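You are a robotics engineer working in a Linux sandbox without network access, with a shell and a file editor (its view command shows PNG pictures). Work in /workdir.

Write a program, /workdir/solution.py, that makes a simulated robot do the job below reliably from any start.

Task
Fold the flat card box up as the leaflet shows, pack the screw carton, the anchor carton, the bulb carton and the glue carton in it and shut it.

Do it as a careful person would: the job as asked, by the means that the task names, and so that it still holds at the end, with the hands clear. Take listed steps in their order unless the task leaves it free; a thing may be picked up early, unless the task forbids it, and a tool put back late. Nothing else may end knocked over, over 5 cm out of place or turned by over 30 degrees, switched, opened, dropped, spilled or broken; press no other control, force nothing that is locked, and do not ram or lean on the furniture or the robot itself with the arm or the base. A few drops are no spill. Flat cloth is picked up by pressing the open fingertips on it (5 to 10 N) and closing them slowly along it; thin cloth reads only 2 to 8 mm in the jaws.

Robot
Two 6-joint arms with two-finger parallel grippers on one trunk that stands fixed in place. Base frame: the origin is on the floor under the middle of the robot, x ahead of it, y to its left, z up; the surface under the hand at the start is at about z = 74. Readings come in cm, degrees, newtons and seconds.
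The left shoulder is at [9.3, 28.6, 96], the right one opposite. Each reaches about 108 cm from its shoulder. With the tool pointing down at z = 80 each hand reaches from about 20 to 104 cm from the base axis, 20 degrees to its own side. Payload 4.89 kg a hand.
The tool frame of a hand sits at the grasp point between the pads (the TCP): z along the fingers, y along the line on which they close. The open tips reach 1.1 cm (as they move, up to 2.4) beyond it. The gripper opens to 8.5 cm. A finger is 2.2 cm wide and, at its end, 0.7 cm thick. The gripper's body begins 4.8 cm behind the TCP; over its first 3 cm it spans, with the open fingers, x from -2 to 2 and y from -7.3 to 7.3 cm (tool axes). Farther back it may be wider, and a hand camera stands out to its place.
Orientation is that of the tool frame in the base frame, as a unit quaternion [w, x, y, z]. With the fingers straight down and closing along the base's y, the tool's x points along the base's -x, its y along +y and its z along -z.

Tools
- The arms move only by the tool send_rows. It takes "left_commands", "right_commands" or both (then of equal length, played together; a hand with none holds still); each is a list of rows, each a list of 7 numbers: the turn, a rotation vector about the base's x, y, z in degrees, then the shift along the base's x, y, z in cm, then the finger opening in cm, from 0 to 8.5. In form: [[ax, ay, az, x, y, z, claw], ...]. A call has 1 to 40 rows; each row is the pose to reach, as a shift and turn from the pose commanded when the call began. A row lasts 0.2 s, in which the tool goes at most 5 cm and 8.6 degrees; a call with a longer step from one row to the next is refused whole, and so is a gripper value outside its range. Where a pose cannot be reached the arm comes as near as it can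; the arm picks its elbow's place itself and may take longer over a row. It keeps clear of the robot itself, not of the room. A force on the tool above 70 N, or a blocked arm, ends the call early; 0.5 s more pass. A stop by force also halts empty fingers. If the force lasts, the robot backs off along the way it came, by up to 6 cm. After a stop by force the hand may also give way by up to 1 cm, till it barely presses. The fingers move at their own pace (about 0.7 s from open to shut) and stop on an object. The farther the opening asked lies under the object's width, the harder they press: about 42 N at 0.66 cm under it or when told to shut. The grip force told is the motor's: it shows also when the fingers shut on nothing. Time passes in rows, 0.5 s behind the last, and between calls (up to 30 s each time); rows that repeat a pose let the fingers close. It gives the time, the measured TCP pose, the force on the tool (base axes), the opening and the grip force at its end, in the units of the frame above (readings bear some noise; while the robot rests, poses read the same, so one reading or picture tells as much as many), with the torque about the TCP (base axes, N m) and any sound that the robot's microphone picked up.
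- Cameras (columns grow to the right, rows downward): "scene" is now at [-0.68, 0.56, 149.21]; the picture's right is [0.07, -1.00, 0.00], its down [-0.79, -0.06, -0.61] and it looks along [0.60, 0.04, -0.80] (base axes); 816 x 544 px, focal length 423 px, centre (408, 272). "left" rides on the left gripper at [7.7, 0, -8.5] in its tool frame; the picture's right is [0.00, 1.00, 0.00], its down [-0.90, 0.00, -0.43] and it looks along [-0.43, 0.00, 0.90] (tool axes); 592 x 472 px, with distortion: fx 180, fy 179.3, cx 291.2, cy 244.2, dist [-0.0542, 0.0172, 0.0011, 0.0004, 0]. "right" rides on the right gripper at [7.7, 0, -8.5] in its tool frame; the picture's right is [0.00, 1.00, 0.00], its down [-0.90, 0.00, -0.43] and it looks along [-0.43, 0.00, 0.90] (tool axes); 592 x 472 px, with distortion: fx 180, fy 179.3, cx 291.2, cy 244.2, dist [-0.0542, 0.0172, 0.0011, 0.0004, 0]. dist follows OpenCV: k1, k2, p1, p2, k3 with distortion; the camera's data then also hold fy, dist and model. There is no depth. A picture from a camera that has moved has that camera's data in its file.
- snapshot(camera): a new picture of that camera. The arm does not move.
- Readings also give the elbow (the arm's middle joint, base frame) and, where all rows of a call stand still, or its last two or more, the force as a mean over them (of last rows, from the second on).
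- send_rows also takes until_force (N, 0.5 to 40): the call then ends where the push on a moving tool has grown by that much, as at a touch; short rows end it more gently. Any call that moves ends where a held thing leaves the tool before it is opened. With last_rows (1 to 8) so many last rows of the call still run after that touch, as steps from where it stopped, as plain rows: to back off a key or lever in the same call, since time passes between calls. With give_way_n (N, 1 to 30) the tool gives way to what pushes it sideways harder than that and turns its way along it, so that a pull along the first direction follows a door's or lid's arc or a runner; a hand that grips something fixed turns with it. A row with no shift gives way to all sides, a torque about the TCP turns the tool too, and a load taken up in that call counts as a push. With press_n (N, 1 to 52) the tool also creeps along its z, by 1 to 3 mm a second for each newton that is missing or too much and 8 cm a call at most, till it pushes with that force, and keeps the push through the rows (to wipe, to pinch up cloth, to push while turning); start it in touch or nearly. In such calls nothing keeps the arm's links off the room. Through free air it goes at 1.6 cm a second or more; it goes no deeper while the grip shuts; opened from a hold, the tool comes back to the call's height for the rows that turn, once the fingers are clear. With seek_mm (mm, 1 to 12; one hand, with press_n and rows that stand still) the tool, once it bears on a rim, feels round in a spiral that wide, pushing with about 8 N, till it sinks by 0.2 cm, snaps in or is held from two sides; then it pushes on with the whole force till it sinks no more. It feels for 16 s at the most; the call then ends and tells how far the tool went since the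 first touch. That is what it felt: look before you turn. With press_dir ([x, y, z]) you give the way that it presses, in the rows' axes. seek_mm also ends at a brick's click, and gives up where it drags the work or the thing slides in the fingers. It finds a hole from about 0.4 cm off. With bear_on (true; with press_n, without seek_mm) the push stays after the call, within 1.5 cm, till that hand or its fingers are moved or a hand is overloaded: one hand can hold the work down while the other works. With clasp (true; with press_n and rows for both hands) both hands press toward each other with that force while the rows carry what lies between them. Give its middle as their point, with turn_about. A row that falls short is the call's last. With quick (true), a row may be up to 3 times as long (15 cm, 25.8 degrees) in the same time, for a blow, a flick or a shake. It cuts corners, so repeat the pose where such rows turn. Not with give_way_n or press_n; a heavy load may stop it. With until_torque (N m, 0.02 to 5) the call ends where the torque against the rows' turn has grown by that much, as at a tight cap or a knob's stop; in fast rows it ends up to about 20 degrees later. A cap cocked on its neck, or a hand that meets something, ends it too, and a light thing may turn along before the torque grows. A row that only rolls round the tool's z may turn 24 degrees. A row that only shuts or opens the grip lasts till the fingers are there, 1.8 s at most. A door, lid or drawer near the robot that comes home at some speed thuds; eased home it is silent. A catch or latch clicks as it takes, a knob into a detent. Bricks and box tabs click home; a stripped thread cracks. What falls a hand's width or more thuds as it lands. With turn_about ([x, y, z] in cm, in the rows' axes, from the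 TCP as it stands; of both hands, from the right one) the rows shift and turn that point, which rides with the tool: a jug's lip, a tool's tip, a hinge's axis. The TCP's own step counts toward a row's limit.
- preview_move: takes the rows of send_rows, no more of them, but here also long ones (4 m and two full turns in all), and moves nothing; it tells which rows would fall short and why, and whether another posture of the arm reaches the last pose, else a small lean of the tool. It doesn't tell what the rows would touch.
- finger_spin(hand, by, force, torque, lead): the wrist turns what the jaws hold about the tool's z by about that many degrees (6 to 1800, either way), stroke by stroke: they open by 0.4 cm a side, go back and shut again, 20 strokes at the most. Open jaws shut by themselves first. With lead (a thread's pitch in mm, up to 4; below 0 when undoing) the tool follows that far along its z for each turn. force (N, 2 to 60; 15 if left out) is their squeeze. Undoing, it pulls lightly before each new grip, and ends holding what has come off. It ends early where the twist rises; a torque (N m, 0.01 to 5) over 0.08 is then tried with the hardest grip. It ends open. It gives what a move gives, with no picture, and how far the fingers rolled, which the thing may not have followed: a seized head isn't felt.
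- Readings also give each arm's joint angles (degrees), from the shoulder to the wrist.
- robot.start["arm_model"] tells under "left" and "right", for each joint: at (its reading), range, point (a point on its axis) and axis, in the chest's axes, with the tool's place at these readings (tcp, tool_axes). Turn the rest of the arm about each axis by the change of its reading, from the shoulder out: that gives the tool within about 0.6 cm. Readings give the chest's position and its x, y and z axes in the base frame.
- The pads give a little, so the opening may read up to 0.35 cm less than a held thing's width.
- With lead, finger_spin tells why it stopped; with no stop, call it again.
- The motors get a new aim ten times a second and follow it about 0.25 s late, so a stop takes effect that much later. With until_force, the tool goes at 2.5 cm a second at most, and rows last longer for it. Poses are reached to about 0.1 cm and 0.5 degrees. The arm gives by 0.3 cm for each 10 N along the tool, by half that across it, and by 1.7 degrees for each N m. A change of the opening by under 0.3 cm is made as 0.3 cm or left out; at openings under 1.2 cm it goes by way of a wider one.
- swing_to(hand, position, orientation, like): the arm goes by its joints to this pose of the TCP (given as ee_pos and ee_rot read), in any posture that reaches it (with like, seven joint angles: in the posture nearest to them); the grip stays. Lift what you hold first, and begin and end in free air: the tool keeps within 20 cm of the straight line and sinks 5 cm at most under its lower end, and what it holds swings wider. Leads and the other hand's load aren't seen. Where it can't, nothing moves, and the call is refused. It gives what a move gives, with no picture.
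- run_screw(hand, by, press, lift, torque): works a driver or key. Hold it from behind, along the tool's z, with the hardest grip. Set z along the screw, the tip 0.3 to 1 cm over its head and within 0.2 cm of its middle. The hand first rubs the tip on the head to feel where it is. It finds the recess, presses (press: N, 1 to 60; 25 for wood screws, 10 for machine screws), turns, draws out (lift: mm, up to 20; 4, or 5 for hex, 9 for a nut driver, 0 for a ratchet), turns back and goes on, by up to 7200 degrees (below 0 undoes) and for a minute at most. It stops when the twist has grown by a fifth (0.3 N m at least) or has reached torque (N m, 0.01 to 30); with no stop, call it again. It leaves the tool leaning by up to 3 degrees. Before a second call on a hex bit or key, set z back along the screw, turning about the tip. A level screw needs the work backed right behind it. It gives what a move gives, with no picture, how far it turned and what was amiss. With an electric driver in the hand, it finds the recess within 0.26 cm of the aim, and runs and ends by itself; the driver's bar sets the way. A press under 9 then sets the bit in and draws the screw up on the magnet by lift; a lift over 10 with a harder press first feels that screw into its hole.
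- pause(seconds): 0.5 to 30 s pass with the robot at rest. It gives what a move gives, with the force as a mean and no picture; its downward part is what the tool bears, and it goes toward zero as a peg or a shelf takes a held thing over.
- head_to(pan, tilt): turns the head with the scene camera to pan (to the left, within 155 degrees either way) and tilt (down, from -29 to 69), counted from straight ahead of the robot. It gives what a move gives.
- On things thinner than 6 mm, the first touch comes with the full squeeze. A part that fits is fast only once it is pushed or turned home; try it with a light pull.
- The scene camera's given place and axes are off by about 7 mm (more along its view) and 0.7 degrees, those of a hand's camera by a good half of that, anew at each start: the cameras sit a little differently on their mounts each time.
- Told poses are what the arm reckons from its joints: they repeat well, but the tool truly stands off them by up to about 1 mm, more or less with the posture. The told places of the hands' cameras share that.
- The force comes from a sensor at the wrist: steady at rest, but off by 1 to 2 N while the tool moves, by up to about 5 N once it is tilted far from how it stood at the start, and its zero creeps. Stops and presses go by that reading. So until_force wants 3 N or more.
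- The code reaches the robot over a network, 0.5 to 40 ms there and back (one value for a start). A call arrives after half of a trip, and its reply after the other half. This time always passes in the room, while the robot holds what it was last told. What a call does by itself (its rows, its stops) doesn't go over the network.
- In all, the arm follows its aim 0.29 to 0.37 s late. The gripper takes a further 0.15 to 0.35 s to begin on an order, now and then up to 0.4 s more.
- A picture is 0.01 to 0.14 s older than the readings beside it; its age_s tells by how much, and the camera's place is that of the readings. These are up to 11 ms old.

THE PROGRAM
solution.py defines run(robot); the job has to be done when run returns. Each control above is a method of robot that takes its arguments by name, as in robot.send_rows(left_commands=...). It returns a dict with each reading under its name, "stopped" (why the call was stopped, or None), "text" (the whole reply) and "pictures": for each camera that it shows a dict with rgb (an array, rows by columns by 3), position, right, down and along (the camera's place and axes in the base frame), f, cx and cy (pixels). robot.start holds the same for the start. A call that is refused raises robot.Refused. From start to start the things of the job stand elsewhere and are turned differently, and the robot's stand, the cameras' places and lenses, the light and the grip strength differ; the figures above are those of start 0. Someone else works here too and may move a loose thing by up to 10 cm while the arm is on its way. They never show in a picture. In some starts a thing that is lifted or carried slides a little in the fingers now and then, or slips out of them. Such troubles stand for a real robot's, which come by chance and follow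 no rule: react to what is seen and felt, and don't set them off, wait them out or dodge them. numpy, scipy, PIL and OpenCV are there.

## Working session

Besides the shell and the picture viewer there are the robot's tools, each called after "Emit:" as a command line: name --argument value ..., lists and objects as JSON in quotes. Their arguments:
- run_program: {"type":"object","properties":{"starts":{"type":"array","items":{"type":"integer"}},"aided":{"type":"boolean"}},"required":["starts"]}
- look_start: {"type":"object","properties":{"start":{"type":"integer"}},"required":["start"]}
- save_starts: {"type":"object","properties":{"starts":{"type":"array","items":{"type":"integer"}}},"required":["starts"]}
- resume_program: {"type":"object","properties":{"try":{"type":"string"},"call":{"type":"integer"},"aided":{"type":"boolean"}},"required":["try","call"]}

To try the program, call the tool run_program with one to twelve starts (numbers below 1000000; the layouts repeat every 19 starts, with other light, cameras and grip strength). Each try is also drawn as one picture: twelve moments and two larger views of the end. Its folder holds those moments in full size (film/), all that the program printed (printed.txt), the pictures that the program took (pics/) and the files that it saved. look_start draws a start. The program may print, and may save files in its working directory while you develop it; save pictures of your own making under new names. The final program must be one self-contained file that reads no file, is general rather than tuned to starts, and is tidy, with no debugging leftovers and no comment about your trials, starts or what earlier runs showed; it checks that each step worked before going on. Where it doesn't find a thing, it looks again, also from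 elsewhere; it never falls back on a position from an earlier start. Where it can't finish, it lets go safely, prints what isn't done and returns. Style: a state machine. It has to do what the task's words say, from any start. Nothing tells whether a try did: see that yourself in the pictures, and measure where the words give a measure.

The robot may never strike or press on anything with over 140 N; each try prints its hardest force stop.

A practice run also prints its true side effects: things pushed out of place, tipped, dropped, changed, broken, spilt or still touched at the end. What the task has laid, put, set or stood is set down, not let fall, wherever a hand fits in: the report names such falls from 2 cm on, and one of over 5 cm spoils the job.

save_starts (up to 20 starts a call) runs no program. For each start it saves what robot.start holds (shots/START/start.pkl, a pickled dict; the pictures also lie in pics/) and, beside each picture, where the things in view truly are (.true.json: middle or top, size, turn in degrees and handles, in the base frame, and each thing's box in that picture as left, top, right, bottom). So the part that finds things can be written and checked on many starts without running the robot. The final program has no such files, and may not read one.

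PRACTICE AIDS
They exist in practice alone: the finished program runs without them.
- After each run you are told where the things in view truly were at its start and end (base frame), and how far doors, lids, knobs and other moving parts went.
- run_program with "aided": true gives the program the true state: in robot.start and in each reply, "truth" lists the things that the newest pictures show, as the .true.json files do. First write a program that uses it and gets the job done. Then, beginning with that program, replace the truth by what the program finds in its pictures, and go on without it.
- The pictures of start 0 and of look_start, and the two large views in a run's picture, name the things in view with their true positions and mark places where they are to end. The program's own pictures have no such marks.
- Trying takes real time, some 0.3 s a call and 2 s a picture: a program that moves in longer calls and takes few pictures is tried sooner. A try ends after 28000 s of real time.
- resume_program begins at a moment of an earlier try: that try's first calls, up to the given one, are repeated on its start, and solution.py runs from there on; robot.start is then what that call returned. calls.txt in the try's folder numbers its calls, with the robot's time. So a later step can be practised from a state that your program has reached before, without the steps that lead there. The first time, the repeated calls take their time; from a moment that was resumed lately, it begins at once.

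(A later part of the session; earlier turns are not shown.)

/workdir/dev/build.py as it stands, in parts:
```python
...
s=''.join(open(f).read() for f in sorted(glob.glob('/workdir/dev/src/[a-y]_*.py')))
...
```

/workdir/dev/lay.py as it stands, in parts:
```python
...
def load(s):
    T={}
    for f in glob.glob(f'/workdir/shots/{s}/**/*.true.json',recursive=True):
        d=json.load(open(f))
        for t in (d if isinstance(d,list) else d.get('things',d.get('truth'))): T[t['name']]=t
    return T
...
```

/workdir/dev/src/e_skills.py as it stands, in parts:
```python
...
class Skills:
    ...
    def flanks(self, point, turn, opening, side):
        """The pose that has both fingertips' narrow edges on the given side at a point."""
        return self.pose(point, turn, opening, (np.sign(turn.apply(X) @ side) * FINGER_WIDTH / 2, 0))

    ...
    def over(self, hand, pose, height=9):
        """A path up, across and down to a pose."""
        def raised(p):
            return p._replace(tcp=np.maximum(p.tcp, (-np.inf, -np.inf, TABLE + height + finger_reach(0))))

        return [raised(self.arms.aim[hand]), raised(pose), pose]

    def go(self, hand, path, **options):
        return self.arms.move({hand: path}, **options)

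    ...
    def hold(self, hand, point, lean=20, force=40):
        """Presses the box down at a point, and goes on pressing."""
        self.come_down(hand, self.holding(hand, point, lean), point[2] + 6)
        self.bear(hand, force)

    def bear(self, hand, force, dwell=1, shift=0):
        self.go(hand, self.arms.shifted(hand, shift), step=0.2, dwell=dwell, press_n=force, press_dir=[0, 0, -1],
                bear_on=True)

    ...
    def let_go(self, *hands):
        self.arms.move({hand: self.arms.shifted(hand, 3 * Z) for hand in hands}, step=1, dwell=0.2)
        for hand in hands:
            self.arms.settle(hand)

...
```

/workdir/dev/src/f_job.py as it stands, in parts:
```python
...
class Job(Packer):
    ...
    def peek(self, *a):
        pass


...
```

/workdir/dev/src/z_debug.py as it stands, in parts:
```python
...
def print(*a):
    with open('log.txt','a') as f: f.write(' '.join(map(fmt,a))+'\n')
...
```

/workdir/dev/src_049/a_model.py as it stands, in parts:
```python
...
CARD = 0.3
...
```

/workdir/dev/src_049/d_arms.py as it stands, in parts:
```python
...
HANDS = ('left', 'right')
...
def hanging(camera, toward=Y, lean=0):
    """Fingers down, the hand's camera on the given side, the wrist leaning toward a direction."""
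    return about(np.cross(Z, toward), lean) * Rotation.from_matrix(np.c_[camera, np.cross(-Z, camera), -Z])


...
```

```bash
cd /workdir/dev; cat src/b_vision.py src/c_table.py
```

```text
# ---------------------------------------------------------------- seeing

CARD_OVER_TABLE = 0.19      # how much warmer in hue card is than the table
CARD_OVER_WHITE = (0.22, 0.35)      # how much redder and yellower it is than white


class View:
    """One picture, as shadow-proof hues and log brightness, with its camera."""

    def __init__(self, camera, picture):
        self.camera, self.picture = camera, picture
        self.axes = np.array([picture[key] for key in ('right', 'down', 'along')])
        logs = np.log(cv2.GaussianBlur(np.asarray(picture['rgb'], np.float32), (0, 0), 0.6) + 4)
        self.light = logs.mean(2)
        self.red = logs[..., 0] - logs[..., 1]
        self.yellow = logs[..., 1] - logs[..., 2]
        self.warm = self.yellow + 0.4 * self.red

    def project(self, points, mount):
        """Pixels of base-frame points; mount is the camera's shift and turn from its told place."""
        p = self.picture
        q = (points - np.asarray(p['position'])) @ self.axes.T - mount[:3]
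        q = q @ about(mount[3:], 1).as_matrix()
        depth = np.maximum(q[..., 2], 0.3 * np.hypot(q[..., 0], q[..., 1]) + 1e-6)
        x, y = q[..., 0] / depth, q[..., 1] / depth
        if p.get('dist') is not None:
            k1, k2, p1, p2, k3 = p['dist']
            r2 = x * x + y * y
            gain = 1 + r2 * (k1 + r2 * (k2 + r2 * k3))
            x, y = (x * gain + 2 * p1 * x * y + p2 * (r2 + 2 * x * x),
                    y * gain + 2 * p2 * x * y + p1 * (r2 + 2 * y * y))
        return np.stack([p['f'] * x + p['cx'], p.get('fy', p['f']) * y + p['cy']], -1)


def sample(image, pixels):
    """The image's values at pixels; NaN outside it."""
    return ndimage.map_coordinates(image, [pixels[..., 1], pixels[..., 0]], float, order=1, cval=np.nan)


class Belief(dict):
    """What is known: the box's place and folds, each camera's error on its mount and the hue of card in it."""

    def __init__(self, known=()):
        super().__init__({'lying on': 'floor', **{name: 0.0 for name in PANELS}}, place=np.zeros(3),
                         scene=np.zeros(6), left=np.zeros(6), right=np.zeros(6))
        self.update(known)

    def edge_points(self):
        """All panels' edges in the base frame: points on the outer face, on the inner one, and a step along."""
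        frames = folded(self)
        return placed(np.concatenate([
            np.array([points, points + CARD * Z, points + 0.1 * ways]) @ frames[name][0].T + frames[name][1]
            for name, (points, ways) in EDGES.items()], axis=1), self['place'])

    def silhouette(self, view, pixels=None):
        if pixels is None:
            pixels = view.project(self.edge_points(), self[view.camera])
        mask = np.zeros(view.warm.shape, np.uint8)
        ends = np.cumsum([len(points) for points, _ in EDGES.values()])
        for face in (pixels[0], pixels[1], (pixels[0] + pixels[1]) / 2):
            for polygon in np.split(np.round(face * 8).astype(np.int32), ends[:-1]):
                cv2.fillPoly(mask, [polygon], 1, shift=3)
        return cv2.morphologyEx(mask, cv2.MORPH_CLOSE, np.ones((3, 3), np.uint8))

    def card_hue(self, view):
        if ('hue', view.camera) in self:
            return self['hue', view.camera]
        seen = view.warm[(self.silhouette(view) > 0) & (view.warm > 0.28) & (view.light > 4.2)]
        return np.median(seen) if seen.size else 9.0

    def white(self, view):
        """The red and the yellow that white has in this view, judged by the card."""
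        card = (self.silhouette(view) > 0) & (self.cardness(view) > 0.5) & (view.light > 4.2)
        return np.median([view.red[card], view.yellow[card]], axis=1) - CARD_OVER_WHITE

    def cardness(self, view):
        """1 where the picture shows card, -1 where it shows table, 0 where it shows neither."""
        hue = (view.warm - self.card_hue(view)) / CARD_OVER_TABLE + 1
        known = ((view.light > 3.5) & (hue > -0.4) & (hue < 2.4)).astype(np.uint8)
        return np.clip(4 * hue - 2, -1, 1) * cv2.erode(known, np.ones((3, 3), np.uint8))

    def match_outline(self, view, span):
        """Pairs points of the box's silhouette with card-to-table edges up to span pixels away.

        Gives the points' faces and numbers, the edges' pixels and their normals."""
        pixels = view.project(self.edge_points(), self[view.camera])
        mask = self.silhouette(view, pixels)
        normal = (pixels[2] - pixels[0])[:, ::-1] * (1, -1)
        normal = np.r_[normal, -normal]
        normal /= np.linalg.norm(normal, axis=1, keepdims=True) + 1e-9
        number = np.arange(len(normal)) % pixels.shape[1]
        face = (((pixels[1] - pixels[0])[number] * normal).sum(1) > 0).astype(int)
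        start = pixels[face, number]
        across = sample(mask, start[:, None] + np.array([-3, 2.5, 5])[:, None] * normal[:, None])
        rim = (across[:, 0] > 0.5) & (across[:, 1:].sum(1) < 0.3)
        face, number, start, normal = face[rim], number[rim], start[rim], normal[rim]

        steps = np.arange(-span - 4, span + 4.1, 0.5)
        line = start[:, None] + steps[:, None] * normal[:, None]
        hue = (sample(view.warm, line) - self.card_hue(view)) / CARD_OVER_TABLE + 1
        hue[~(sample(view.light, line) > 3.75)] = np.nan
        windows = np.lib.stride_tricks.sliding_window_view(hue, 17, axis=1)
        inside, outside = windows[..., :5].mean(2), windows[..., -5:].mean(2)
        drop = windows @ np.r_[np.ones(8), 0, -np.ones(8)] / 8
        fits = (inside > 0.55) & (inside < 2.2) & (outside > -0.55) & (outside < 0.6) & (drop > 0.35)
        best = np.where(fits, drop, 0).argmax(1)
        rows = np.flatnonzero(fits.any(1) & (best > 0) & (best < drop.shape[1] - 1))
        pick = rows, best[rows]
        share = (windows[pick][:, 4:13] - outside[pick][:, None]) / (inside - outside)[pick][:, None].clip(0.3)
        offset = steps[best[rows] + 8] + (share.clip(0, 1).mean(1) - 0.5) * 4.5
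        return face[rows], number[rows], start[rows] + offset[:, None] * normal[rows], normal[rows]

    def fit(self, views, doubts, spans=(12, 6, 3)):
        """Adjusts the entries named in doubts (their standard deviations) till the silhouette fits the views.

        Gives the number of edge points that agree and the standard deviations that are left."""
        prior = np.hstack([self[key] for key in doubts])
        sigma = np.hstack(list(doubts.values()))
        cuts = np.cumsum([np.size(doubt) for doubt in doubts.values()])[:-1]

        def misses(change):
            for key, value in zip(doubts, np.split(prior + change * sigma, cuts)):
                self[key] = value if value.size > 1 else value[0]
            points = self.edge_points()
            return np.concatenate([
                ((view.project(points[face, number], self[view.camera]) - edge) * normal).sum(1)
                for view, (face, number, edge, normal) in zip(views, matches)])

        change, unit = np.zeros(len(prior)), np.eye(len(prior))
        for span in spans:
            matches = [self.match_outline(view, span) for view in views]
            miss = misses(change)
            slope = np.array([(misses(change + 0.01 * row) - miss) / 0.01 for row in unit]).T
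            step = np.zeros(len(prior))
            for scale in np.geomspace(span, 0.6, 8):
                weighted = slope.T / (1 + ((miss + slope @ step) / scale) ** 2)
                spread = np.linalg.inv(weighted @ slope + unit)
                step = -spread @ (weighted @ miss + change)
            change += step
            miss = misses(change)
        return int((abs(miss) < 1.2).sum()), dict(zip(doubts, np.split(np.sqrt(np.diag(spread)) * sigma, cuts)))

    def set_fold(self, name, angle):
        """Sets a panel's fold, and those of the panels that go with it."""
        self[name] = angle
        if name == 'front wall':
            self.update({'wall top': angle, 'inner wall': angle ** 2 / 90})
        for ear, panel in PANELS.items():
            if name[0] == 'side' and panel.parent == name and self[ear] < 10:
                self[ear] = -37 * ramp(angle, 60, 88)

    def scan(self, views, names):
        """Tries each named panel over its whole swing, and keeps the fold that covers card best."""
        maps = [self.cardness(view) for view in views]
        for name in names:
            def covered(angle):
                self.set_fold(name, angle)
                points = self.edge_points()
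                return sum(np.vdot(self.silhouette(view, view.project(points, self[view.camera])), cardness)
                           for view, cardness in zip(views, maps)) - 2 * min(abs(angle - expected), 30)

            expected = self[name]
            lowest = -40 if 'ear' in name[0] else 0
            self.set_fold(name, max([*range(lowest, 101, 10), expected], key=covered))

    def mismatch(self, views):
        """The share of the pixels along the silhouette that are card outside it or table inside it."""
        wrong = known = 1
        for view in views:
            mask = self.silhouette(view)
            band = cv2.morphologyEx(mask, cv2.MORPH_GRADIENT, np.ones((21, 21), np.uint8)) > 0
            agreement = (self.cardness(view) * (2.0 * mask - 1))[band]
            wrong, known = wrong + (agreement < -0.5).sum(), known + (abs(agreement) > 0.5).sum()
        return wrong / known

    def update_from(self, views, unsure):
        """Finds the box's place near the last one, and the folds of the unsure panels."""
        self.scan(views, unsure)
        if self.mismatch(views) > 0.05:
            self.fit(views[:1], {'place': (2, 2, 4)}, (14, 7))
            self.scan(views, unsure)
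        self.fit(views, {'place': (1, 1, 2), **{name: 10 for name in unsure}}, (12, 7, 4, 3))


CELL = 0.5
GRID = np.moveaxis(np.mgrid[14:100:CELL, -70:60:CELL, 0:1], 0, -1)[:, :, 0]


def on_grid(points):
    """Column and row of base-frame points in a map over GRID."""
    return ((points - GRID[0, 0]) / CELL)[..., 1::-1]


def covers(size, place, points):
    """Which points lie over a rectangle of that size at that place."""
    local = placed(points - placed((0, 0, 0), place), (0, 0, -place[2]))
    return (abs(local[..., :2]) < np.divide(size[:2], 2)).all(-1)


class TopView:
    """A picture laid flat on the table; its hue is 0 on the table and 1 on card."""

    def __init__(self, view, belief):
        pixels = view.project(GRID + TABLE * Z, belief[view.camera])
        warm, light = sample(view.warm, pixels), sample(view.light, pixels)
        ahead = GRID[..., 0] > 32
        self.lit = light > np.nanmedian(light[ahead]) - 0.8
        self.hue = (warm - np.nanmedian(warm[ahead])) / CARD_OVER_TABLE
        self.bare = self.lit & (abs(self.hue) < 0.4)
        self.box = sample(belief.silhouette(view), pixels) > 0.5

    def search(self, shape, place, likely, turns):
        """Where a shape, drawn here at place, lies best on likely cells amid bare table; and how well (0 to 1)."""
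        best, radius = (0, place), 90
        for turn in turns:
            matrix = cv2.getRotationMatrix2D(tuple(on_grid(placed((0, 0, 0), place))), float(turn), 1)
            matrix[:, 2] += radius - on_grid(placed((0, 0, 0), place))
            body = cv2.warpAffine(shape.astype(float), matrix, (2 * radius + 1,) * 2)
            ring = cv2.dilate(body, np.ones((7, 7))) - body
            score = (signal.correlate(likely * 1.0, body / body.sum(), 'same', 'fft')
                     * (0.5 + 0.5 * signal.correlate(self.bare * 1.0, ring / ring.sum(), 'same', 'fft')))
            cell = np.unravel_index(score.argmax(), score.shape)
            if score[cell] > best[0]:
                best = score[cell], np.array([*GRID[cell][:2], place[2] + turn])
        return best[::-1]

    def find_box(self, drawn_at, turn):
        return self.search(self.box, drawn_at, self.lit & (self.hue > 0.5), range(-turn, turn + 1, 2))

    def find_board(self):
        drawn_at = GRID.mean((0, 1))
        wood = (self.hue > 0.3) & ~self.box & ~self.find_leaflet() & (self.beyond_edge() > 1)
        likely = ndimage.binary_closing(wood, iterations=6)
        place, score = self.search(covers(BOARD, drawn_at, GRID), drawn_at, likely, range(0, 180, 2))
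        if score < 0.4:
            raise Trouble('the goods board is not to be seen')
        return place

    def find_leaflet(self):
        """The cells that the leaflet stands on or hides."""
        white = self.lit & (self.hue < -0.5) & (GRID[..., 0] > 45) & (abs(GRID[..., 1] + 15) < 50)
        labels, count = ndimage.label(ndimage.binary_opening(white))
        sizes = np.bincount(labels.ravel())[1:]
        if not count or sizes.max() * CELL ** 2 < 100:
            raise Trouble('the leaflet is not to be seen')
        hull = cv2.convexHull(cv2.findNonZero((labels == sizes.argmax() + 1).astype(np.uint8)))
        return cv2.fillConvexPoly(np.zeros(white.shape, np.uint8), hull, 1) > 0

    def beyond_edge(self):
        """How far each cell lies beyond the table's near edge."""
        strips = np.moveaxis(np.mgrid[-2.75:3:0.5, -45:45, 0:1], 0, -1)

        def contrast(line):
            bare = np.nan_to_num(sample(self.bare, on_grid(placed(strips, line))))
            return (bare * np.sign(strips[..., 0])).mean()

        x, _, yaw = max(((x, 0, yaw) for x in np.arange(14, 46, CELL) for yaw in range(-20, 21)), key=contrast)
        return (GRID - x * X) @ [cos(yaw), sin(yaw), 0]


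Carton = namedtuple('Carton', 'place foot size miss')
# Each carton's hue (0 is red, 90 yellow), how far it may stray, and the least strength of colour that counts.
CARTON_COLOURS = {'screw': (222, 25, 0.05), 'anchor': (86, 15, 0.4), 'bulb': (8, 22, 0.2), 'glue': (168, 27, 0.1)}
BEARINGS = np.array([cos(np.arange(0, 360, 15)), sin(np.arange(0, 360, 15))])
CORNERS = np.array([(u, v, z) for u in (-0.5, 0.5) for v in (-0.5, 0.5) for z in (0, 1)])


def carton_masks(view, white, name):
    """The pixels that have this carton's colour; and the same along with white print and glare."""
    red, yellow = view.red - white[0], view.yellow - white[1]
    hue, spread, paleness = CARTON_COLOURS[name]
    strength = np.hypot(red, yellow)
    coloured = ((red * cos(hue) + yellow * sin(hue) > strength * cos(spread))
                & (strength > paleness + 4.5 / np.exp(view.light)))
    coloured = ndimage.binary_opening(coloured, np.ones((2, 2)))
    glare = (red * cos(52) + yellow * sin(52) < 0.08) & (view.light > np.median(view.light[view.light > 4]))
    return coloured, coloured | ndimage.binary_opening(glare & (strength < 0.2), np.ones((3, 3)))


def fit_carton(view, mount, name, blob, start, foot_at):
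    """The way of lying, near start, in which the carton best fills the blob's convex outline."""
    extent = (blob @ BEARINGS).max(0) + 0.5
    a, b, c = CARTONS[name]
    fits = []
    for size, handicap in (((a, b, c), 0), ((a, c, b), 0.05), ((b, c, a), 0.08)):
        def misses(place):
            miss = (view.project(placed(CORNERS * size, place, foot), mount) @ BEARINGS).max(0) - extent
            return miss - np.clip(miss.mean(), -2, 0.7)     # colour bleeds past an edge

        for yaw in (0, 60, 120):
            place = (*start[:2], yaw)
            for _ in range(2):
                foot = foot_at(place)
                place = optimize.least_squares(misses, place, x_scale=(1, 1, 20), max_nfev=20).x
            pixel = np.sqrt(a * b / len(blob))
            fits.append(Carton(place, foot, size, np.sqrt(np.mean(misses(place) ** 2)) * pixel + handicap))
    return min(fits, key=lambda fit: fit.miss)


def find_carton(view, mount, white, name, foot_at):
    """The best fit of this carton to a patch of its colour, or None; foot_at tells the ground's height."""
    pixels = view.project(GRID + (TABLE + 1.5) * Z, mount)
    masks, fits = carton_masks(view, white, name), []
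    for mask in masks:
        labels, _ = ndimage.label(ndimage.binary_dilation(mask, np.ones((7, 7))))
        cells = ndimage.map_coordinates(labels, [pixels[..., 1], pixels[..., 0]], order=0)
        areas = np.bincount(cells.ravel()) * CELL ** 2
        fits += [fit_carton(view, mount, name, np.argwhere((labels == k) & mask)[:, ::-1],
                            GRID[cells == k].mean(0), foot_at)
                 for k in range(1, len(areas)) if 10 < areas[k] < 120 and masks[0][labels == k].sum() > 25]
    return min(fits, key=lambda fit: fit.miss, default=None)


# What a stage needs, in the box frame: points (u, v) with their distance from other things,
# points with table under them, and where each hand's wrist gets nearest to its shoulder.
Needs = namedtuple('Needs', 'free borne wrists')
SHOULDERS = {'left': (6, 42), 'right': (6, -42)}
NEAREST_WRIST = 29
HANDY = (50, -7, 0)     # the box's place that suits the arms best
OUTLINE = along(mirrored((8.7, 20.7), (14.3, 15), (14.3, -15), (13, -31), (7, -37.3)) + [(8.7, 20.7)], 2.5)[0][:, :2]
FLAT_BLANK = Needs(
    free=[(OUTLINE, 0.5), ([(15.5, -3)], 2.5), ([(14.2, -26)], 2.5), ([(0, 21.5)], 3), ([(0, -39)], 3)],
    borne=[(-14, 9), (-17, -3), (-11, -33)],
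    wrists=[('right', (-15, -3)), ('right', (-13.6, -10.3)), ('right', (0, -38)), ('left', (0, 31)),
            ('left', (-13.6, 10.3))])
FAR_WING = Needs(
    free=[(along([(9.3, 10), (9.3, -15), (13, -20), (13, -31), (7, -37.3)], 2.5)[0][:, :2], 0.5),
          ([(-9, 10), (0, 10), (9, 10)], 5), ([(14.2, -26)], 2.5), ([(0, -39)], 3)],
    borne=[(-10, 9), (-11, -33)],
    wrists=[('right', (0, -38))])
NEAR_WING = Needs(
    free=[(along([(9.3, 10), (9.3, -33), (7, -37.3)], 2.5)[0][:, :2], 1.5), ([(-9, 10), (0, 10), (9, 10)], 5)],
    borne=[(-10, 9), (-16, -26)],
    wrists=[('right', (-13.7, -25))])


class Room:
    """What stands on the table and where it ends: tells where the box can be worked on."""

    def __init__(self, top):
        self.board = top.find_board()
        taken = top.find_leaflet() | covers(BOARD, self.board, GRID)
        self.clearance = (ndimage.distance_transform_edt(~taken) - ndimage.distance_transform_edt(taken)) * CELL
        self.support = top.beyond_edge()

    @staticmethod
    def spread(points, places):
        """Box-frame points (u, v) for the box at each of many places: places by points by (x, y, z)."""
        x, y, yaw = np.reshape(places, (-1, 3)).T[..., None]
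        u, v = np.transpose(points)
        return np.stack([x + u * cos(yaw) - v * sin(yaw), y + u * sin(yaw) + v * cos(yaw), 0 * x * u], -1)

    def least(self, field, points, places):
        cells = on_grid(self.spread(points, places))
        return ndimage.map_coordinates(field, [cells[..., 1], cells[..., 0]], order=1, mode='nearest').min(1)

    def margins(self, needs, places):
        return np.array(
            [self.least(self.clearance, points, places) - distance for points, distance in needs.free]
            + [self.least(self.support, needs.borne, places)]
            + [np.linalg.norm(self.spread([point], places)[:, 0, :2] - SHOULDERS[hand], axis=1) - NEAREST_WRIST
               for hand, point in needs.wrists])

    def best_place(self, needs, liked):
        """The place that meets the needs well and is nearest to the liked one."""
        places = np.mgrid[36:60:0.5, -26:2, -24:25:2].reshape(3, -1).T
        off = (((places - liked) / (30, 30, 45)) ** 2).sum(1)
        return places[(np.exp(-self.margins(needs, places)).sum(0) + off).argmin()]

    def will_do(self, needs, place, best, slack):
        """Whether a place meets the needs nearly as well as the best one."""
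        enough = min(self.margins(needs, best).min(), 2) - slack
        return self.margins(needs, place).min() > enough and abs(place[2] - best[2]) < 6 + 4 * slack

    def way(self, needs, start, goal):
        """Places from start to goal, bowed so as to keep the box off the other things."""
        share = np.linspace(0, 1, 25)[1:, None]
        ways = [start + (goal - start) * share + np.sin(np.pi * share) * (x, y, 0)
                for x in (0, -1.5, -3, -5) for y in (0, -1.5, -3, -5)]
        return max(ways, key=lambda way: np.minimum(self.least(self.clearance, needs.free[0][0], way), 1.5).sum())
```

```bash
cd /workdir/dev; cat build.py; cat ed.py; cat P; cat S; cat L; ls; ls /workdir; ls /workdir/* -d | head -30
```

```text
"""build.py [final] [cheat] [peek] [stop=state] [resume=run:state[:k]]"""
import sys,glob,re,pickle,base64,zlib
A=dict((a.split('=')+[True])[:2] for a in sys.argv[1:])
s=''.join(open(f).read() for f in sorted(glob.glob('/workdir/dev/src/[a-y]_*.py')))
if 'final' in A:
    s=re.sub(r'\n    def (note|peek)\(self, \*a\):\n        pass\n','',s); s=re.sub(r'\n *self\.(note|peek)\(.*','',s)
else:
    names=sorted({'find_blank'}|{n for n in re.findall(r"'([a-z_]+)'",s[s.index('class Job'):]) if f'def {n}(self)' in s}); R=None; off=0
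    if 'resume' in A:
        r,st,*k=A['resume'].split(':'); d=glob.glob(f'/workdir/runs/{r}*')[0] if '_' not in r else f'/workdir/runs/{r}'
        off,name,blob=[x for x in pickle.load(open(d+'/dev.pkl','rb'))[1] if x[1]==st][int(k[0]) if k else 0]
        R=(A.get('as','exp' if 'exp' in A else name),base64.b64encode(zlib.compress(blob)).decode()); print('resume',d,'call',off)
    s+=f"\nCHEAT={'cheat' in A}; PEEK={'peek' in A}; VERBOSE={'verbose' in A}; STOP={A.get('stop')!r}; OFFSET={off}; STATE_NAMES={names}\nRESUME={R!r}\n"+open('/workdir/dev/src/z_debug.py').read()
if 'exp' in A: s+='\n'+open(f"/workdir/dev/x/{A['exp']}.py").read()+'\nJob.exp=exp\n'
open('/workdir/solution.py','w').write(s); compile(s,'solution.py','exec')
def sub(f,a,b,cnt=1):
    f='/workdir/dev/src/'+f; s=open(f).read(); assert a in s,(f,a); open(f,'w').write(s.replace(a,b,cnt))
def span(f,a,b,new):
    """replace from a up to (not including) b"""
    f='/workdir/dev/src/'+f; s=open(f).read(); i=s.index(a); j=s.index(b,i+1) if b else len(s); open(f,'w').write(s[:i]+new+s[j:])
#!/usr/bin/env python
"""P cols scale run:call[,call] ..."""
import sys
from vt import *
ims=[]
for a in sys.argv[3:]:
    r,cs=a.split(':'); B,S,_=shots_of(r)
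    for c in cs.split(','):
        s=min(S,key=lambda s:abs(s[0]-int(c))); im=cv2.imread(s[4]); im=im[:472,100:692] if s[1]=='scene' else im
        im=cv2.resize(im,None,fx=float(sys.argv[2]),fy=float(sys.argv[2]),interpolation=cv2.INTER_AREA); cv2.putText(im,f'{r[-3:]} {s[0]} {s[1]}',(4,16),0,.5,(0,255,0)); ims.append(im)
tile(ims,int(sys.argv[1]))
#!/usr/bin/env python
import sys,glob,re,os,time
n=sys.argv[1] if len(sys.argv)>1 else sorted(os.listdir('/workdir/runs'))[-1][:3]; print(time.strftime('%H:%M'))
for d in sorted(glob.glob(f'/workdir/runs/{n}*')):
    out=[]; mm=0; k=0
    for l in open(d+'/log.txt' if os.path.exists(d+'/log.txt') else d+'/printed.txt'):
        l=l.strip()
        if l.startswith('=='):
            st=l.split()
            if st[1] in('fold_sides','roll_front','fold_lid_panels','pack','shut'): out.append(f'|{st[1][-5:]}{st[2]}')
        elif l.startswith('look'):
            m=float(re.search(r' m(\d\.\d+)',l)[1]); mm=max(mm,m); o=re.search(r'off\((.*?)\)',l); o=[abs(float(x or 0)) for x in o[1].replace('-','').split(',')] if o else [0]*3
            bad=[f'{a}={b}/{c}' for a,b,c in re.findall(r'(\S+)=(-?\d+)/(-?\d+)',l) if abs(int(b)-int(c))>9]
            if bad or m>0.11 or max(o[:2])>0.35 or o[2]>1: out.append(f"[{l.split()[1]} m{m} {' '.join(bad)}"+(f' off{o}' if max(o[:2])>0.35 or o[2]>1 else '')+']')
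        elif re.match('(screw|anchor|bulb|glue) ',l): out.append(l[0]+(l.split(' m')[-1].replace('0.','.') if ' m' in l else '-'))
        elif l.startswith('grip'): out.append('G'+l.split()[2][:-1])
        elif l.startswith('down'): out.append('D'+l.split(')')[0].split(',')[-1])
        elif l.startswith(('lift','over','rocked','pinched','goal')): out.append(l[0].upper() if l[0]!='g' else 'slide')
        elif l.startswith(('agree','.')): pass
        else:
            k+=1
            if k<7 or l.startswith(('END','Not')): out.append('<'+l[:150].replace('The box is folded, packed and shut.','OK')+'>')
    print('#',os.path.basename(d),f'maxm{mm}',' '.join(out)[:1300])
#!/bin/bash
n=${1:-$(ls /workdir/runs | tail -1 | cut -d_ -f1)}; date +%H:%M:%S
for d in /workdir/runs/${n}*; do echo "##### $(basename $d)"; (cat $d/log.txt 2>/dev/null || cat $d/printed.txt) | sed -E 's/\.0([,)])/\1/g; s/ off\((-?0(\.[01][0-9]?)?,){2}-?0(\.[0-3][0-9]?)?\)//' | grep -v -E "^== (find_blank|make_room)"; done
L
P
S
a.txt
all.png
b.txt
build.py
cam.py
e0.py
e1.py
e_back.py
e_carry.py
e_close.py
e_front.py
e_raise.py
e_roll.py
ed.py
lay.py
lib0.py
m.png
m2.png
mont.py
prim.py
src
src_044
src_049
t1.py
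t2.py
t3.py
t4.py
t5.py
t6.py
vt.py
x
dev
pics
runs
shots
solution.py
start0
/workdir/dev
/workdir/pics
/workdir/runs
/workdir/shots
/workdir/solution.py
/workdir/start0
```

```bash
cd /workdir/dev; ./L 050 | cut -c1-220; ./L 051 | cut -c1-220; ./L 052 | cut -c1-220; ls x; ls ../runs | tail -20
```

```text
12:39:59
##### 050_start198
== roll_front #159 t=0
  . up #164 L (1,-0,1) 4.73 R (-4,6,38) 6.60 S+=90 S-=89 FE+=90 FE-=90 BE+=89 BE-=89 FW=88 WT=8 IW=72
  . shut #170 L (-2,1,-10) 1.20 R (-5,5,41) 6.55 FW=91 WT=51 IW=125
  . lean #172 L (2,-8,-5) 1.51 R (-5,5,41) 6.55 
   rocked 0.91
  . rock #174 L (-1,2,-3) 0.91 R (-5,5,40) 6.55 WT=58 IW=121
   pushed (0.06,0.06,-0.5) 23.60
  . down #176 L (-11,15,50) 0.91 R (-4,3,42) 6.43 WT=60 IW=120
  . lean #178 L (-6,2,34) 1.49 R (-4,6,41) 6.55 
   rocked 1.56
  . rock #180 L (-5,9,33) 1.56 R (-4,6,41) 6.55 
  . lean #182 L (-3,-2,34) 1.49 R (-4,7,41) 6.55 
   rocked 1.56
  . rock #184 L (-4,9,33) 1.56 R (-4,6,41) 6.55 
  . lean #186 L (-3,-1,34) 1.49 R (-4,7,41) 6.55 
   rocked 1.61
  . rock #188 L (-5,9,33) 1.61 R (-4,7,40) 6.55 
  look #195 (47.5,-15.3,-26.6) off(0.05,0.81,-0.01) m0.10 FW=43/52 IW=10/79 
  . up #200 L (2,9,5) 4.92 R (-4,-1,40) 6.60 FE+=90 FW=90 off(0.08,0.82,0.13)
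  . shut #206 L (0,18,6) 1.01 R (-4,-6,40) 6.53 WT=56 IW=122 off(0.11,0.68,-0.07)
  . lean #208 L (-0,8,8) 1.39 R (-4,-6,40) 6.53 WT=49 IW=124 off(0.11,0.68,-0.07)
   rocked 0.91
  . rock #210 L (-0,18,6) 0.91 R (-4,-6,40) 6.53 WT=58 IW=121 off(0.11,0.68,-0.07)
   pushed (0.21,0.64,-0.49) 22.30
  . down #212 L (-8,22,50) 0.91 R (-4,-7,40) 6.53  off(0.14,0.62,-0.07)
  . lean #214 L (1,26,33) 1.49 R (-4,-7,40) 6.53 IW=120 off(0.14,0.62,-0.07)
   rocked 1.97
  . rock #216 L (3,27,30) 1.97 R (-5,-8,41) 6.55 WT=56 off(0.14,0.62,-0.07)
  . lean #218 L (3,24,33) 1.51 R (-4,-8,40) 6.55 WT=54 IW=121 off(0.14,0.62,-0.07)
   rocked 2.11
  . rock #220 L (3,22,31) 2.11 R (-4,-8,40) 6.55 WT=51 off(0.15,0.61,-0.14)
  . lean #222 L (2,24,33) 1.51 R (-5,-8,41) 6.55 IW=123 off(0.15,0.61,-0.14)
   rocked 2.28
  . rock #224 L (3,22,31) 2.28 R (-4,-8,40) 6.55 WT=48 off(0.15,0.61,-0.14)
  look #231 (47,-9.6,-52.5) off(0.09,-0.96,-0.14) tilt1 m0.09 FW=63/52 WT=70/34 IW=54/79 
  . up #236 L (2,2,0) 4.75 R (-1,-4,39) 6.55 FW=72 BW=8 off(0.09,-1,-0.23)
  . shut #244 L (1,-26,0) 0.91 R (-1,0,38) 6.65 S+=92 S-=92 FE+=90 FW=90 WT=58 IW=121 off(0.12,-0.94,-0.23)
  . lean #246 L (2,-30,0) 1.56 R (-1,4,39) 6.65  off(0.08,-0.78,-0.14)
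   rocked 0.91
  . rock #248 L (-2,-22,-0) 0.91 R (-2,5,39) 6.55  off(0.09,-0.77,-0.05)
   pushed (0.01,-0.66,-0.51) 23.90
  . down #250 L (-15,-26,50) 0.91 R (-0,5,42) 6.48 WT=60 IW=119 off(0.11,-0.75,-0.05)
  . lean #253 L (3,-34,-5) 1.68 R (-2,9,38) 6.60  off(0.11,-0.61,-0.23)
   rocked 0.96
  . rock #255 L (1,-28,-2) 0.96 R (-2,10,38) 6.60  off(0.11,-0.61,-0.23)
   pushed (0.07,-0.48,-0.54) 24.10
  . down #257 L (-15,-32,51) 0.96 R (-1,11,39) 6.60  off(0.11,-0.61,-0.23)
  . lean #260 L (3,-34,-4) 1.68 R (-1,9,40) 6.48  off(0.12,-0.51,-0.14)
   rocked 0.96
  . rock #262 L (1,-27,-2) 0.96 R (-1,11,39) 6.55  off(0.12,-0.51,-0.14)
   pushed (0.11,-0.38,-0.54) 23.60
  . down #264 L (-13,-29,53) 0.96 R (-1,13,38) 6.53  off(0.12,-0.51,-0.14)
  . lean #267 L (6,-29,-6) 1.68 R (-1,12,40) 6.55  off(0.11,-0.45,-0.35)
   rocked 0.96
  . rock #269 L (4,-21,-3) 0.96 R (-1,12,39) 6.55  off(0.11,-0.45,-0.35)
   pushed (0.18,-0.35,-0.54) 23.80
  . down #271 L (-13,-25,48) 0.96 R (-0,14,38) 6.53  off(0.12,-0.44,-0.23)
  look #278 (47.4,-8,-63.7) off(0.02,-0.26,0.17) tilt1 m0.07 FW=56/52 WT=60/35 IW=40/79 
  . up #283 L (2,2,1) 4.75 R (-2,-6,41) 6.55 FW=83 BW=4 off(0.03,-0.28,-0.04)
  . shut #292 L (1,-6,-0) 0.91 R (-2,-3,41) 6.53 FE+=90 FW=91 WT=57 IW=122
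  . lean #294 L (0,-13,-0) 1.51 R (-1,-1,39) 6.55 WT=55
   rocked 0.91
  . rock #296 L (2,-5,-0) 0.91 R (-2,-1,39) 6.55 WT=58
   pushed (0.11,-0.07,-0.52) 23.90
  . down #298 L (-9,-12,50) 0.91 R (-0,-0,39) 6.53 WT=60 IW=119
  . lean #300 L (-2,-22,36) 1.49 R (-1,3,38) 6.65 
   rocked 0.91
  . rock #302 L (-4,-12,34) 0.91 R (-2,2,39) 6.53 
   pushed (0.11,0.01,-0.53) 23.50
  . down #304 L (-7,-13,49) 0.91 R (-1,3,39) 6.53 
  . lean #306 L (2,-21,36) 1.44 R (-2,4,39) 6.53 
   rocked 0.91
  . rock #308 L (-1,-8,36) 0.91 R (-1,4,39) 6.55 
   pushed (0.13,0.04,-0.51) 24.00
  . down #310 L (-4,-12,51) 0.91 R (-1,5,39) 6.53 
  . lean #312 L (5,-19,37) 1.44 R (-1,6,38) 6.53 
   rocked 0.91
  . rock #314 L (3,-7,36) 0.91 R (-2,5,39) 6.53 
   pushed (0.11,0.08,-0.53) 23.80
  . down #316 L (-0,-8,50) 0.91 R (-1,6,39) 6.53 
  look #323 (48.7,-6.2,-73.9) off(0.02,-0.34,-0.13) tilt1 m0.11 WT=60/32 IW=40/79 
Not done: rolling the front wall over and locking it, raising the back wall, folding the lid's wings and flap, packing the four cartons, shutting the lid
END #327 t=676
12:39:59
##### 051_start198
== roll_front #159 t=0
  . wipe #165 L (1,8,8) 2.04 R (-5,4,39) 6.55 S+=90 S-=89 FE+=96 FE-=96 BE+=89 BE-=89 FW=91 WT=10 IW=59
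  . cap #167 L (-3,3,31) 2.28 R (-5,2,38) 6.60 IW=67
  . up #169 L (1,0,2) 4.80 R (-6,2,41) 6.53 FE+=91 FE-=91 IW=79
  . 20 #172 L (-3,-3,4) 2.57 R (-4,2,41) 6.53 FE-=90 WT=19 IW=136
  . shut #177 L (-1,0,-11) 1.15 R (-6,7,40) 6.55 WT=51 IW=125
   rocked 0.91
   rocked 0.91
   rocked 0.91
   rocked 0.91
  look #193 (50.6,-17.6,-0.95) m0.04 FW=51 WT=60/32 IW=40/80 
  . wipe #199 L (1,3,2) 1.80 R (-5,5,38) 6.55 S-=91 FE+=90 FW=90
  . cap #201 L (1,1,-1) 1.92 R (-5,4,38) 6.55 FW=89 WT=36 IW=107
  . up #203 L (0,2,1) 4.61 R (-5,4,38) 6.55 FW=85 WT=32 IW=80
  . 20 #206 L (-1,-3,-2) 2.57 R (-5,4,38) 6.55 S+=91 FW=89 WT=36 IW=122
  . shut #211 L (-2,-4,-0) 0.91 R (-5,4,38) 6.55 WT=58
   rocked 0.91
   rocked 0.91
   rocked 0.91
   rocked 0.91
  look #227 (50.7,-17.7,-0.66) m0.04 WT=60/32 IW=40/80 
  . wipe #233 L (1,4,1) 1.75 R (-6,5,41) 6.60 FE+=90 FW=90
  . cap #235 L (2,1,6) 1.80 R (-6,4,41) 6.60 WT=40 IW=96
  . up #237 L (1,2,1) 4.61 R (-6,4,41) 6.60 FW=86 WT=33 IW=80
  . 20 #239 L (1,-13,2) 3.89 R (-6,5,41) 6.60 WT=11 IW=126
  . shut #246 L (-3,0,-0) 0.91 R (-7,2,40) 6.53 FW=91 WT=58 IW=122
   rocked 0.91
   rocked 0.91
   rocked 0.91
   rocked 0.91
  look #262 (50.8,-17.7,-0.29) m0.04 WT=60/32 IW=40/80 
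  . wipe #268 L (1,4,1) 1.80 R (-5,3,38) 6.60 FE+=90 FW=90
  . cap #270 L (1,5,7) 1.63 R (-5,2,37) 6.60 WT=38 IW=104
  . up #272 L (1,2,2) 4.56 R (-5,2,38) 6.60 FW=86 WT=33 IW=80
  . 20 #274 L (0,0,2) 2.57 R (-6,4,39) 6.65 FW=89 WT=43 IW=115
  . shut #280 L (-4,-2,-0) 0.91 R (-5,3,41) 6.55 FW=91 WT=58 IW=122
   rocked 0.91
   rocked 0.91
   rocked 0.91
   rocked 0.91
  look #296 (50.8,-17.7,-0.04) m0.04 WT=60/32 IW=40/80 
Not done: rolling the front wall over and locking it, raising the back wall, folding the lid's wings and flap, packing the four cartons, shutting the lid
END #300 t=668
12:39:59
##### 052_start198
== roll_front #193 t=0
  . over #199 L (2,3,1) 6.07 R (-6,2,38) 6.60 S+=91 S-=91 FE+=91 FE-=91 BE+=89 BE-=89 FW=90 WT=36 IW=80
  . rolled #201 L (-1,3,9) 6.17 R (-5,2,38) 6.55 WT=45
  . flat #203 L (-6,5,45) 6.55 R (-4,3,39) 6.60 FE-=90 WT=87 IW=76
  . up #208 L (2,1,1) 4.80 R (-5,2,39) 6.60 FE+=89 FW=83 WT=46 IW=74
  . 20 #210 L (0,-1,1) 2.45 R (-5,2,39) 6.55 FW=88 WT=59 IW=101
  . shut #215 L (1,-2,-0) 0.91 R (-5,2,39) 6.55 FW=90 WT=64 IW=116 off(0.23,-0.11,0.04)
   rocked 0.91
   rocked 0.91
   rocked 0.91
   rocked 0.91
  look #231 (50.7,-17.7,-0.73) m0.04 FW=51 WT=60/41 IW=40/79 
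   ! #236 ['stopped in row 21 (right hand): the force on the tool passed its limit at 70 N (the readings are from after the stop); the command']
Setback in rolling the front wall over and locking it: a move ended early: stopped in row 21 (right hand): the force on the tool passed its limit at 70 N (the readings are from after the stop); the commanded pose is now 
== recover #236 t=548
  look #245 (50.7,-19.6,-0.83) m0.02 S+=92 S-=91 FE+=80/88 FE-=76/89 BE+=91 BE-=93/88 WT=60/46 IW=40/74 
== fold_sides #245 t=565
END #245 t=565
drag.py
lift.py
roll.py
048_start12
048_start3
048_start5
048_start6
048_start7
049_start191
049_start192
049_start194
049_start198
049_start199
049_start200
049_start201
049_start203
049_start204
049_start205
049_start207
049_start208
050_start198
051_start198
052_start198
```

```bash
cd /workdir/dev; python - <<'E'
import json,glob
f=sorted(glob.glob('/workdir/shots/8/pics/*scene*.true.json'))
print(f)
T=json.load(open(f[0]))
for t in (T if isinstance(T,list) else T['things']):
    if 'wall' in t['name']: print(t)
E
```

```text
['/workdir/shots/8/pics/000_scene.true.json']
{'name': 'flat card box front wall', 'centre': [53.5, -6.7, 74.1], 'moves': 'turns', 'axis': [0.9, -0.45, 0.0], 'pivot': [52.3, -9.0, 74.1], 'now': -0.0, 'shut_open': [90.0, 0.0], 'box': [412, 250, 456, 303]}
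{'name': 'flat card box wall top', 'centre': [54.7, -4.1, 74.1], 'moves': 'turns', 'axis': [0.9, -0.45, 0.0], 'pivot': [54.6, -4.4, 74.1], 'now': -0.0, 'shut_open': [90.0, 0.0], 'box': [411, 250, 440, 295]}
{'name': 'flat card box inner wall', 'centre': [56.0, -1.6, 74.1], 'handles': [[56.8, 0.0, 74.1]], 'moves': 'turns', 'axis': [0.9, -0.45, 0.0], 'pivot': [54.9, -3.8, 74.1], 'now': -0.0, 'shut_open': [90.0, 0.0], 'box': [396, 245, 438, 294]}
{'name': 'flat card box back wall', 'centre': [42.6, -28.6, 74.1], 'moves': 'turns', 'axis': [-0.9, 0.45, 0.0], 'pivot': [43.7, -26.3, 74.1], 'now': -0.0, 'shut_open': [90.0, 0.0], 'box': [499, 282, 538, 344]}
```

```bash
cd /workdir/dev; for d in ../runs/048* ../runs/049*; do echo "# $(basename $d)"; sed -n '/== raise_front/,/== raise_back/p' $d/log.txt | cut -c1-110 | head -14 | tr '\n' '|' | sed -E 's/ +/ /g; s/\([-0-9.,]+\)//g'; echo; done; cat x/roll.py
```

```text
# 048_start0
== raise_front #162 t=360| lift 0.09 0.70 17.38 0 | look #184  off m0.04 FW=51 IW=7 |== roll_front #184 t=417| ! #195 ['heard: click, click']| rocked 0.92| look #206  off m0.04 FW=91 |== raise_back #206 t=472|
# 048_start12
== raise_front #120 t=274| lift 0.07 0.70 16.77 0 | look #142  off m0.04 FW=50 WT=50/40 IW=9/20 |== roll_front #142 t=332| ! #154 ['heard: click, click']| rocked 0.91| look #165  off m0.04 FW=92 |== raise_back #165 t=390|
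# 048_start3
== raise_front #137 t=309| lift 0.09 0.70 17.68 0 | look #159  off m0.03 FW=49 IW=20 |== roll_front #159 t=368| ! #171 ['heard: click, click']| rocked 0.92| look #182  off m0.03 FW=90 |== raise_back #182 t=422|
# 048_start5
== raise_front #134 t=294| lift 0.05 0.70 15.51 0 | look #156  off m0.03 FW=51 WT=40/49 IW=23/13 |== roll_front #156 t=349| ! #167 ['heard: click, click']| rocked 0.93| look #178  off m0.04 FW=91 |== raise_back #178 t=401|
# 048_start6
== raise_front #121 t=273| lift 0.08 0.81 15.81 0 | look #144  off m0.03 FW=48 IW=24 |== roll_front #144 t=333| ! #156 ['heard: click, click']| rocked 0.94| look #167  off m0.04 FW=91 |== raise_back #167 t=390|
# 048_start7
== raise_front #128 t=287| lift 0.06 0.92 16.92 0 | look #151  off m0.04 FW=51 IW=5/13 |== roll_front #151 t=348| ! #162 ['heard: click, click']| rocked 0.93| look #173  off m0.04 FW=91 |== raise_back #173 t=405|
# 049_start191
== raise_front #129 t=282| lift 0.07 0.70 16.01 0 | look #151  m0.03 FW=49 IW=24 |== roll_front #151 t=338| ! #163 ['heard: click, click']| rocked 0.91| look #174  m0.03 FW=93 |== raise_back #174 t=391|
# 049_start192
== raise_front #118 t=276| lift 0.00 0.80 17.44 0 | look #141  m0.04 FW=51 IW=4 |== roll_front #141 t=338| ! #154 ['heard: click, click']| rocked 0.94| look #165  m0.03 FW=91 |== raise_back #165 t=398|
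# 049_start194
== raise_front #118 t=267| lift 0.05 0.70 18.03 0 | look #140  m0.03 FW=51 IW=20 |== roll_front #140 t=325| ! #151 ['heard: click, click']| rocked 0.92| look #162  m0.04 FW=89 |== raise_back #162 t=380|
# 049_start198
== raise_front #136 t=321| lift 0.05 0.80 16.16 0 | look #159  m0.04 FW=39 IW=27 |== roll_front #159 t=382| rocked 0.91| rocked 0.91| rocked 0.91| rocked 0.91| rocked 0.91| rocked 0.91| look #188  m0.04 FW=51 | rocked 0.91| rocked 0.91| rocked 0.91|
# 049_start199
== raise_front #118 t=271| lift 0.09 0.70 19.16 0 | look #140  m0.03 FW=50 IW=23 |== roll_front #140 t=331| ! #152 ['heard: click, click']| rocked 0.92| look #163  m0.04 FW=93 |== raise_back #163 t=390|
# 049_start200
== raise_front #120 t=275| lift 0.10 0.70 16.91 0 | look #142  m0.03 FW=46 IW=24 |== roll_front #142 t=334| ! #153 ['heard: click, click']| rocked 0.93| look #164  m0.04 FW=89 |== raise_back #164 t=387|
# 049_start201
== raise_front #112 t=256| lift 0.06 0.83 15.69 0 | look #135  m0.04 FW=50 IW=25 |== roll_front #135 t=317| ! #146 ['heard: click, click']| rocked 0.92| look #157  m0.04 FW=93 |== raise_back #157 t=372|
# 049_start203
== raise_front #119 t=263| lift 0.10 0.70 17.24 0 | look #141  m0.03 FW=50 IW=11 |== roll_front #141 t=325| ! #153 ['heard: click, click']| rocked 0.91| look #164  m0.04 FW=94 |== raise_back #164 t=380|
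# 049_start204
== raise_front #118 t=267| lift 0.08 0.70 17.05 0 | look #140  m0.03 FW=50 IW=23 |== roll_front #140 t=326| ! #151 ['heard: click, click']| rocked 0.91| look #162  m0.04 FW=89 |== raise_back #162 t=378|
# 049_start205
== raise_front #119 t=270| lift 0.07 0.70 15.53 0 | look #141  m0.03 FW=50 IW=24 |== roll_front #141 t=328| ! #153 ['heard: click, click']| rocked 0.92| look #164  m0.03 FW=89 |== raise_back #164 t=384|
# 049_start207
== raise_front #111 t=266| lift 0.11 0.70 17.36 0 | look #133  m0.03 FW=50 IW=22 |== roll_front #133 t=326| ! #145 ['heard: click, click']| rocked 0.94| look #156  m0.03 FW=88 |== raise_back #156 t=382|
# 049_start208
== raise_front #151 t=338| lift 0.10 0.70 14.87 0 | look #173  m0.04 FW=53 |== roll_front #173 t=394| rocked 0.93| rocked 0.93| rocked 0.93| rocked 0.93| rocked 0.93| rocked 0.93| look #203  m0.03 FW=91 |== raise_back #203 t=457|
def exp(s):
    s.arms.aim['left']=s.arms.aim['left']._replace(opening=2.1)
    s.peek('start',['left'])
    def P(v,z,w,lean=0): return s.pad((0,v,z),hanging(-X,Y,lean),w,Y)
    def G(tag,p,**k): s.go('left',p,**{'dwell':1,**k}); s.peek(tag+f" g{s.arms.reply['left_grip_force']}",['left'])
    G('open',P(9.8,2,3.4)); G('low',P(9.8,0.9,3.4))
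    G('2',P(9.8,0.8,2)); G('1.3',P(9.8,0.8,1.3)); G('0',P(9.3,0.8,0))
    G('lean',P(9.3,0.8,0,10)); G('back',P(9.3,0.8,0,0)); G('lean-',P(9.3,0.8,0,-6)); G('back',P(9.3,0.8,0,0))
    s.go('left', s.arms.shifted('left', opening=3), dwell=0.6); s.peek('open')
```

```bash
cd /workdir/runs; ls 049_start208; cat 049_start208/printed.txt | head -30 | cut -c1-300; grep -c click 049_start208/calls.txt; sed -n 178,204p 049_start208/calls.txt | cut -c1-200; grep -n click 049_start208/log.txt
```

```text
calls.txt
dev.pkl
film
film.png
log.txt
pics
printed.txt
solution.py
0
178 415.4 s send_rows
179 416.8 s send_rows
180 418.8 s send_rows
181 419.6 s send_rows
182 421.6 s send_rows
183 422.4 s send_rows
184 424.2 s send_rows
185 426.2 s send_rows
186 428.2 s send_rows
187 430.2 s send_rows
188 432.2 s send_rows
189 434.2 s send_rows
190 436.2 s send_rows
191 438.2 s send_rows
192 440.2 s send_rows
193 442.2 s send_rows
194 444.2 s send_rows
195 446.2 s send_rows
196 448.2 s send_rows
197 450.8 s send_rows
198 452.0 s send_rows
199 453.0 s send_rows
200 457.4 s send_rows
201 457.4 s snapshot
202 457.5 s snapshot
203 457.5 s snapshot
204 460.1 s send_rows
82:   ! #395 ['heard: click, click']
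```

```bash
cd /workdir/dev; sed -n 78,86p ../runs/049_start208/log.txt | cut -c1-150
cat > x/seat.py <<'E'
def exp(s):
    s.hold('right', (0, -5, CARD))
    def L(tag,v,z,lean=0,**k):
        s.go('left', s.flanks((0,v,z), hanging(Y,Y,lean), 6, -Y), **{'step':0.4,'dwell':0.4,**k}); s.peek(tag,['left'])
    s.go('left', s.over('left', s.flanks((0,15,3), hanging(Y,Y,30), 6, -Y), 12))
    L('touch',12.3,3.2,30); L('up',9.85,4.4,30); L('rise',9.9,5.9,30); L('in',8.6,6.3,30); L('roll',8.2,5.9,15)
    s.bear('left',30,2); s.peek('bear',['left'])
    s.let_go('right')
    def R(tag,v,**k):
        s.go('right', s.flanks((0,v,1.7), hanging(-Y,-Y,35), 6, Y), **{'step':0.4,'dwell':0.4,**k}); s.peek(tag,['right'])
    R('near',4,step=2); R('7.5',7.5); R('8.3',8.3); R('8.8',8.8); R('9.2',9.2)
    s.bear('left',40,2); s.peek('bear',['left'])
    R('back',4); s.let_go(*HANDS); s.peek('free',['left'])
    raise SystemExit
E
python build.py peek resume=051_start198:roll_front:1 exp=seat
```

```text
  look #386 (52.0,-10.8,1.9)  m0.03 
   down (-0.02,-0.01,-0.08) 2.75 13.00 (-0.78,0.63,1.1)
   glue (48.6,-7.8,93.3) f74.3 h1.8 m0.04
== shut #392 t=848
   ! #395 ['heard: click, click']
  look #403 (52.1,-10.1,2.3)  m0.07 
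  look #407 (52.2,-9.4,2.1)  m0.05 
  look #424 (52.1,-9.2,2.3)  m0.02 BW=87 LID=91 
The box is folded, packed and shut.
resume /workdir/runs/051_start198 call 193
```

Emit:
resume_program --try "051_start198" --call 193 --aided true

```text
start 198: the program ran to its end; ended at 502 s after 35 calls; force stops 0; side effects: none; picture: runs/053_start198/film.png
truly, at the start (base frame, cm): flat card box middle [48.0, -17.6, 74.1], turned 154.0 degrees; screw carton middle [69.7, 31.1, 75.9], turned -36.0 degrees; flat card box inside top [47.9, -17.8, 74.3], turned 154.0 degrees; anchor carton middle [65.8, 25.0, 75.9], turned -33.0 degrees; bulb carton middle [61.9, 19.0, 76.2], turned -30.0 degrees; glue carton middle [58.0, 12.9, 75.8], turned -36.0 degrees; box leaflet middle [83.1, -19.2, 87.3], turned -100.0 degrees; flat card box left front ear middle [63.9, -11.9, 74.1], turned to -0.0 degrees (shut 90.0, open 0.0); flat card box left side middle [58.5, -22.9, 74.1], turned to -0.0 degrees (shut 90.0, open 0.0); goods board middle [63.8, 22.0, 74.4], turned -33.0 degrees; flat card box front wall middle [53.5, -6.7, 74.1], turned to -0.0 degrees (shut 90.0, open 0.0); flat card box wall top middle [54.7, -4.1, 74.1], turned to -0.0 degrees (shut 90.0, open 0.0); flat card box inner wall middle [56.0, -1.6, 74.1], turned to -0.0 degrees (shut 90.0, open 0.0); flat card box left back ear middle [53.0, -33.8, 74.1], turned to 0.0 degrees (shut 90.0, open 0.0); flat card box back wall middle [42.6, -28.6, 74.1], turned to -0.0 degrees (shut 90.0, open 0.0); flat card box right front ear middle [43.0, -1.5, 74.1], turned to -0.0 degrees (shut 90.0, open 0.0)
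truly, at the end (base frame, cm): flat card box middle [50.8, -18.0, 74.2], turned 179.0 degrees; screw carton middle [69.7, 31.1, 75.9], turned -36.0 degrees; flat card box inside top [50.8, -18.2, 74.3], turned 179.0 degrees; anchor carton middle [65.8, 25.0, 75.9], turned -33.0 degrees; bulb carton middle [61.9, 19.0, 76.2], turned -30.0 degrees; glue carton middle [58.0, 12.9, 75.8], turned -36.0 degrees; flat card box inner wall middle [51.0, -7.8, 79.2], turned to 78.4 degrees (shut 90.0, open 0.0); flat card box wall top middle [51.0, -5.2, 78.5], turned to 41.9 degrees (shut 90.0, open 0.0); flat card box front wall middle [51.0, -6.8, 76.2], turned to 52.3 degrees (shut 90.0, open 0.0); flat card box right side middle [41.7, -17.8, 76.7], turned to 90.7 degrees (shut 90.0, open 0.0); flat card box right front ear middle [44.8, -8.5, 76.7], turned to 88.9 degrees (shut 90.0, open 0.0); flat card box left front ear middle [57.1, -8.7, 76.7], turned to 88.1 degrees (shut 90.0, open 0.0); flat card box left side middle [59.9, -18.1, 76.7], turned to 90.7 degrees (shut 90.0, open 0.0); flat card box right back ear middle [44.4, -27.3, 76.7], turned to 88.5 degrees (shut 90.0, open 0.0); flat card box left back ear middle [56.9, -27.5, 76.7], turned to 88.6 degrees (shut 90.0, open 0.0); flat card box back wall middle [50.6, -30.2, 74.2], turned to -0.0 degrees (shut 90.0, open 0.0)
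truly, parts that move: flat card box left front ear turns from 90 (shut) to 0 (open) degrees: -0 at the start, -0 to 90.3 on the way, 88.1 at the end; flat card box left side turns from 90 (shut) to 0 (open) degrees: -0 at the start, -0 to 90.7 on the way, 90.7 at the end; flat card box front wall turns from 90 (shut) to 0 (open) degrees: -0 at the start, -0 to 90.5 on the way, 52.3 at the end; flat card box wall top turns from 90 (shut) to 0 (open) degrees: -0 at the start, -0 to 76.6 on the way, 41.9 at the end; flat card box inner wall turns from 90 (shut) to 0 (open) degrees: -0 at the start, -0 to 104.2 on the way, 78.4 at the end; flat card box left back ear turns from 90 (shut) to 0 (open) degrees: 0 at the start, 0 to 88.7 on the way, 88.6 at the end; flat card box back wall turns from 90 (shut) to 0 (open) degrees: -0 at the start, -0 to -0 on the way, -0 at the end; flat card box right front ear turns from 90 (shut) to 0 (open) degrees: -0 at the start, -0 to 90.3 on the way, 88.9 at the end
```

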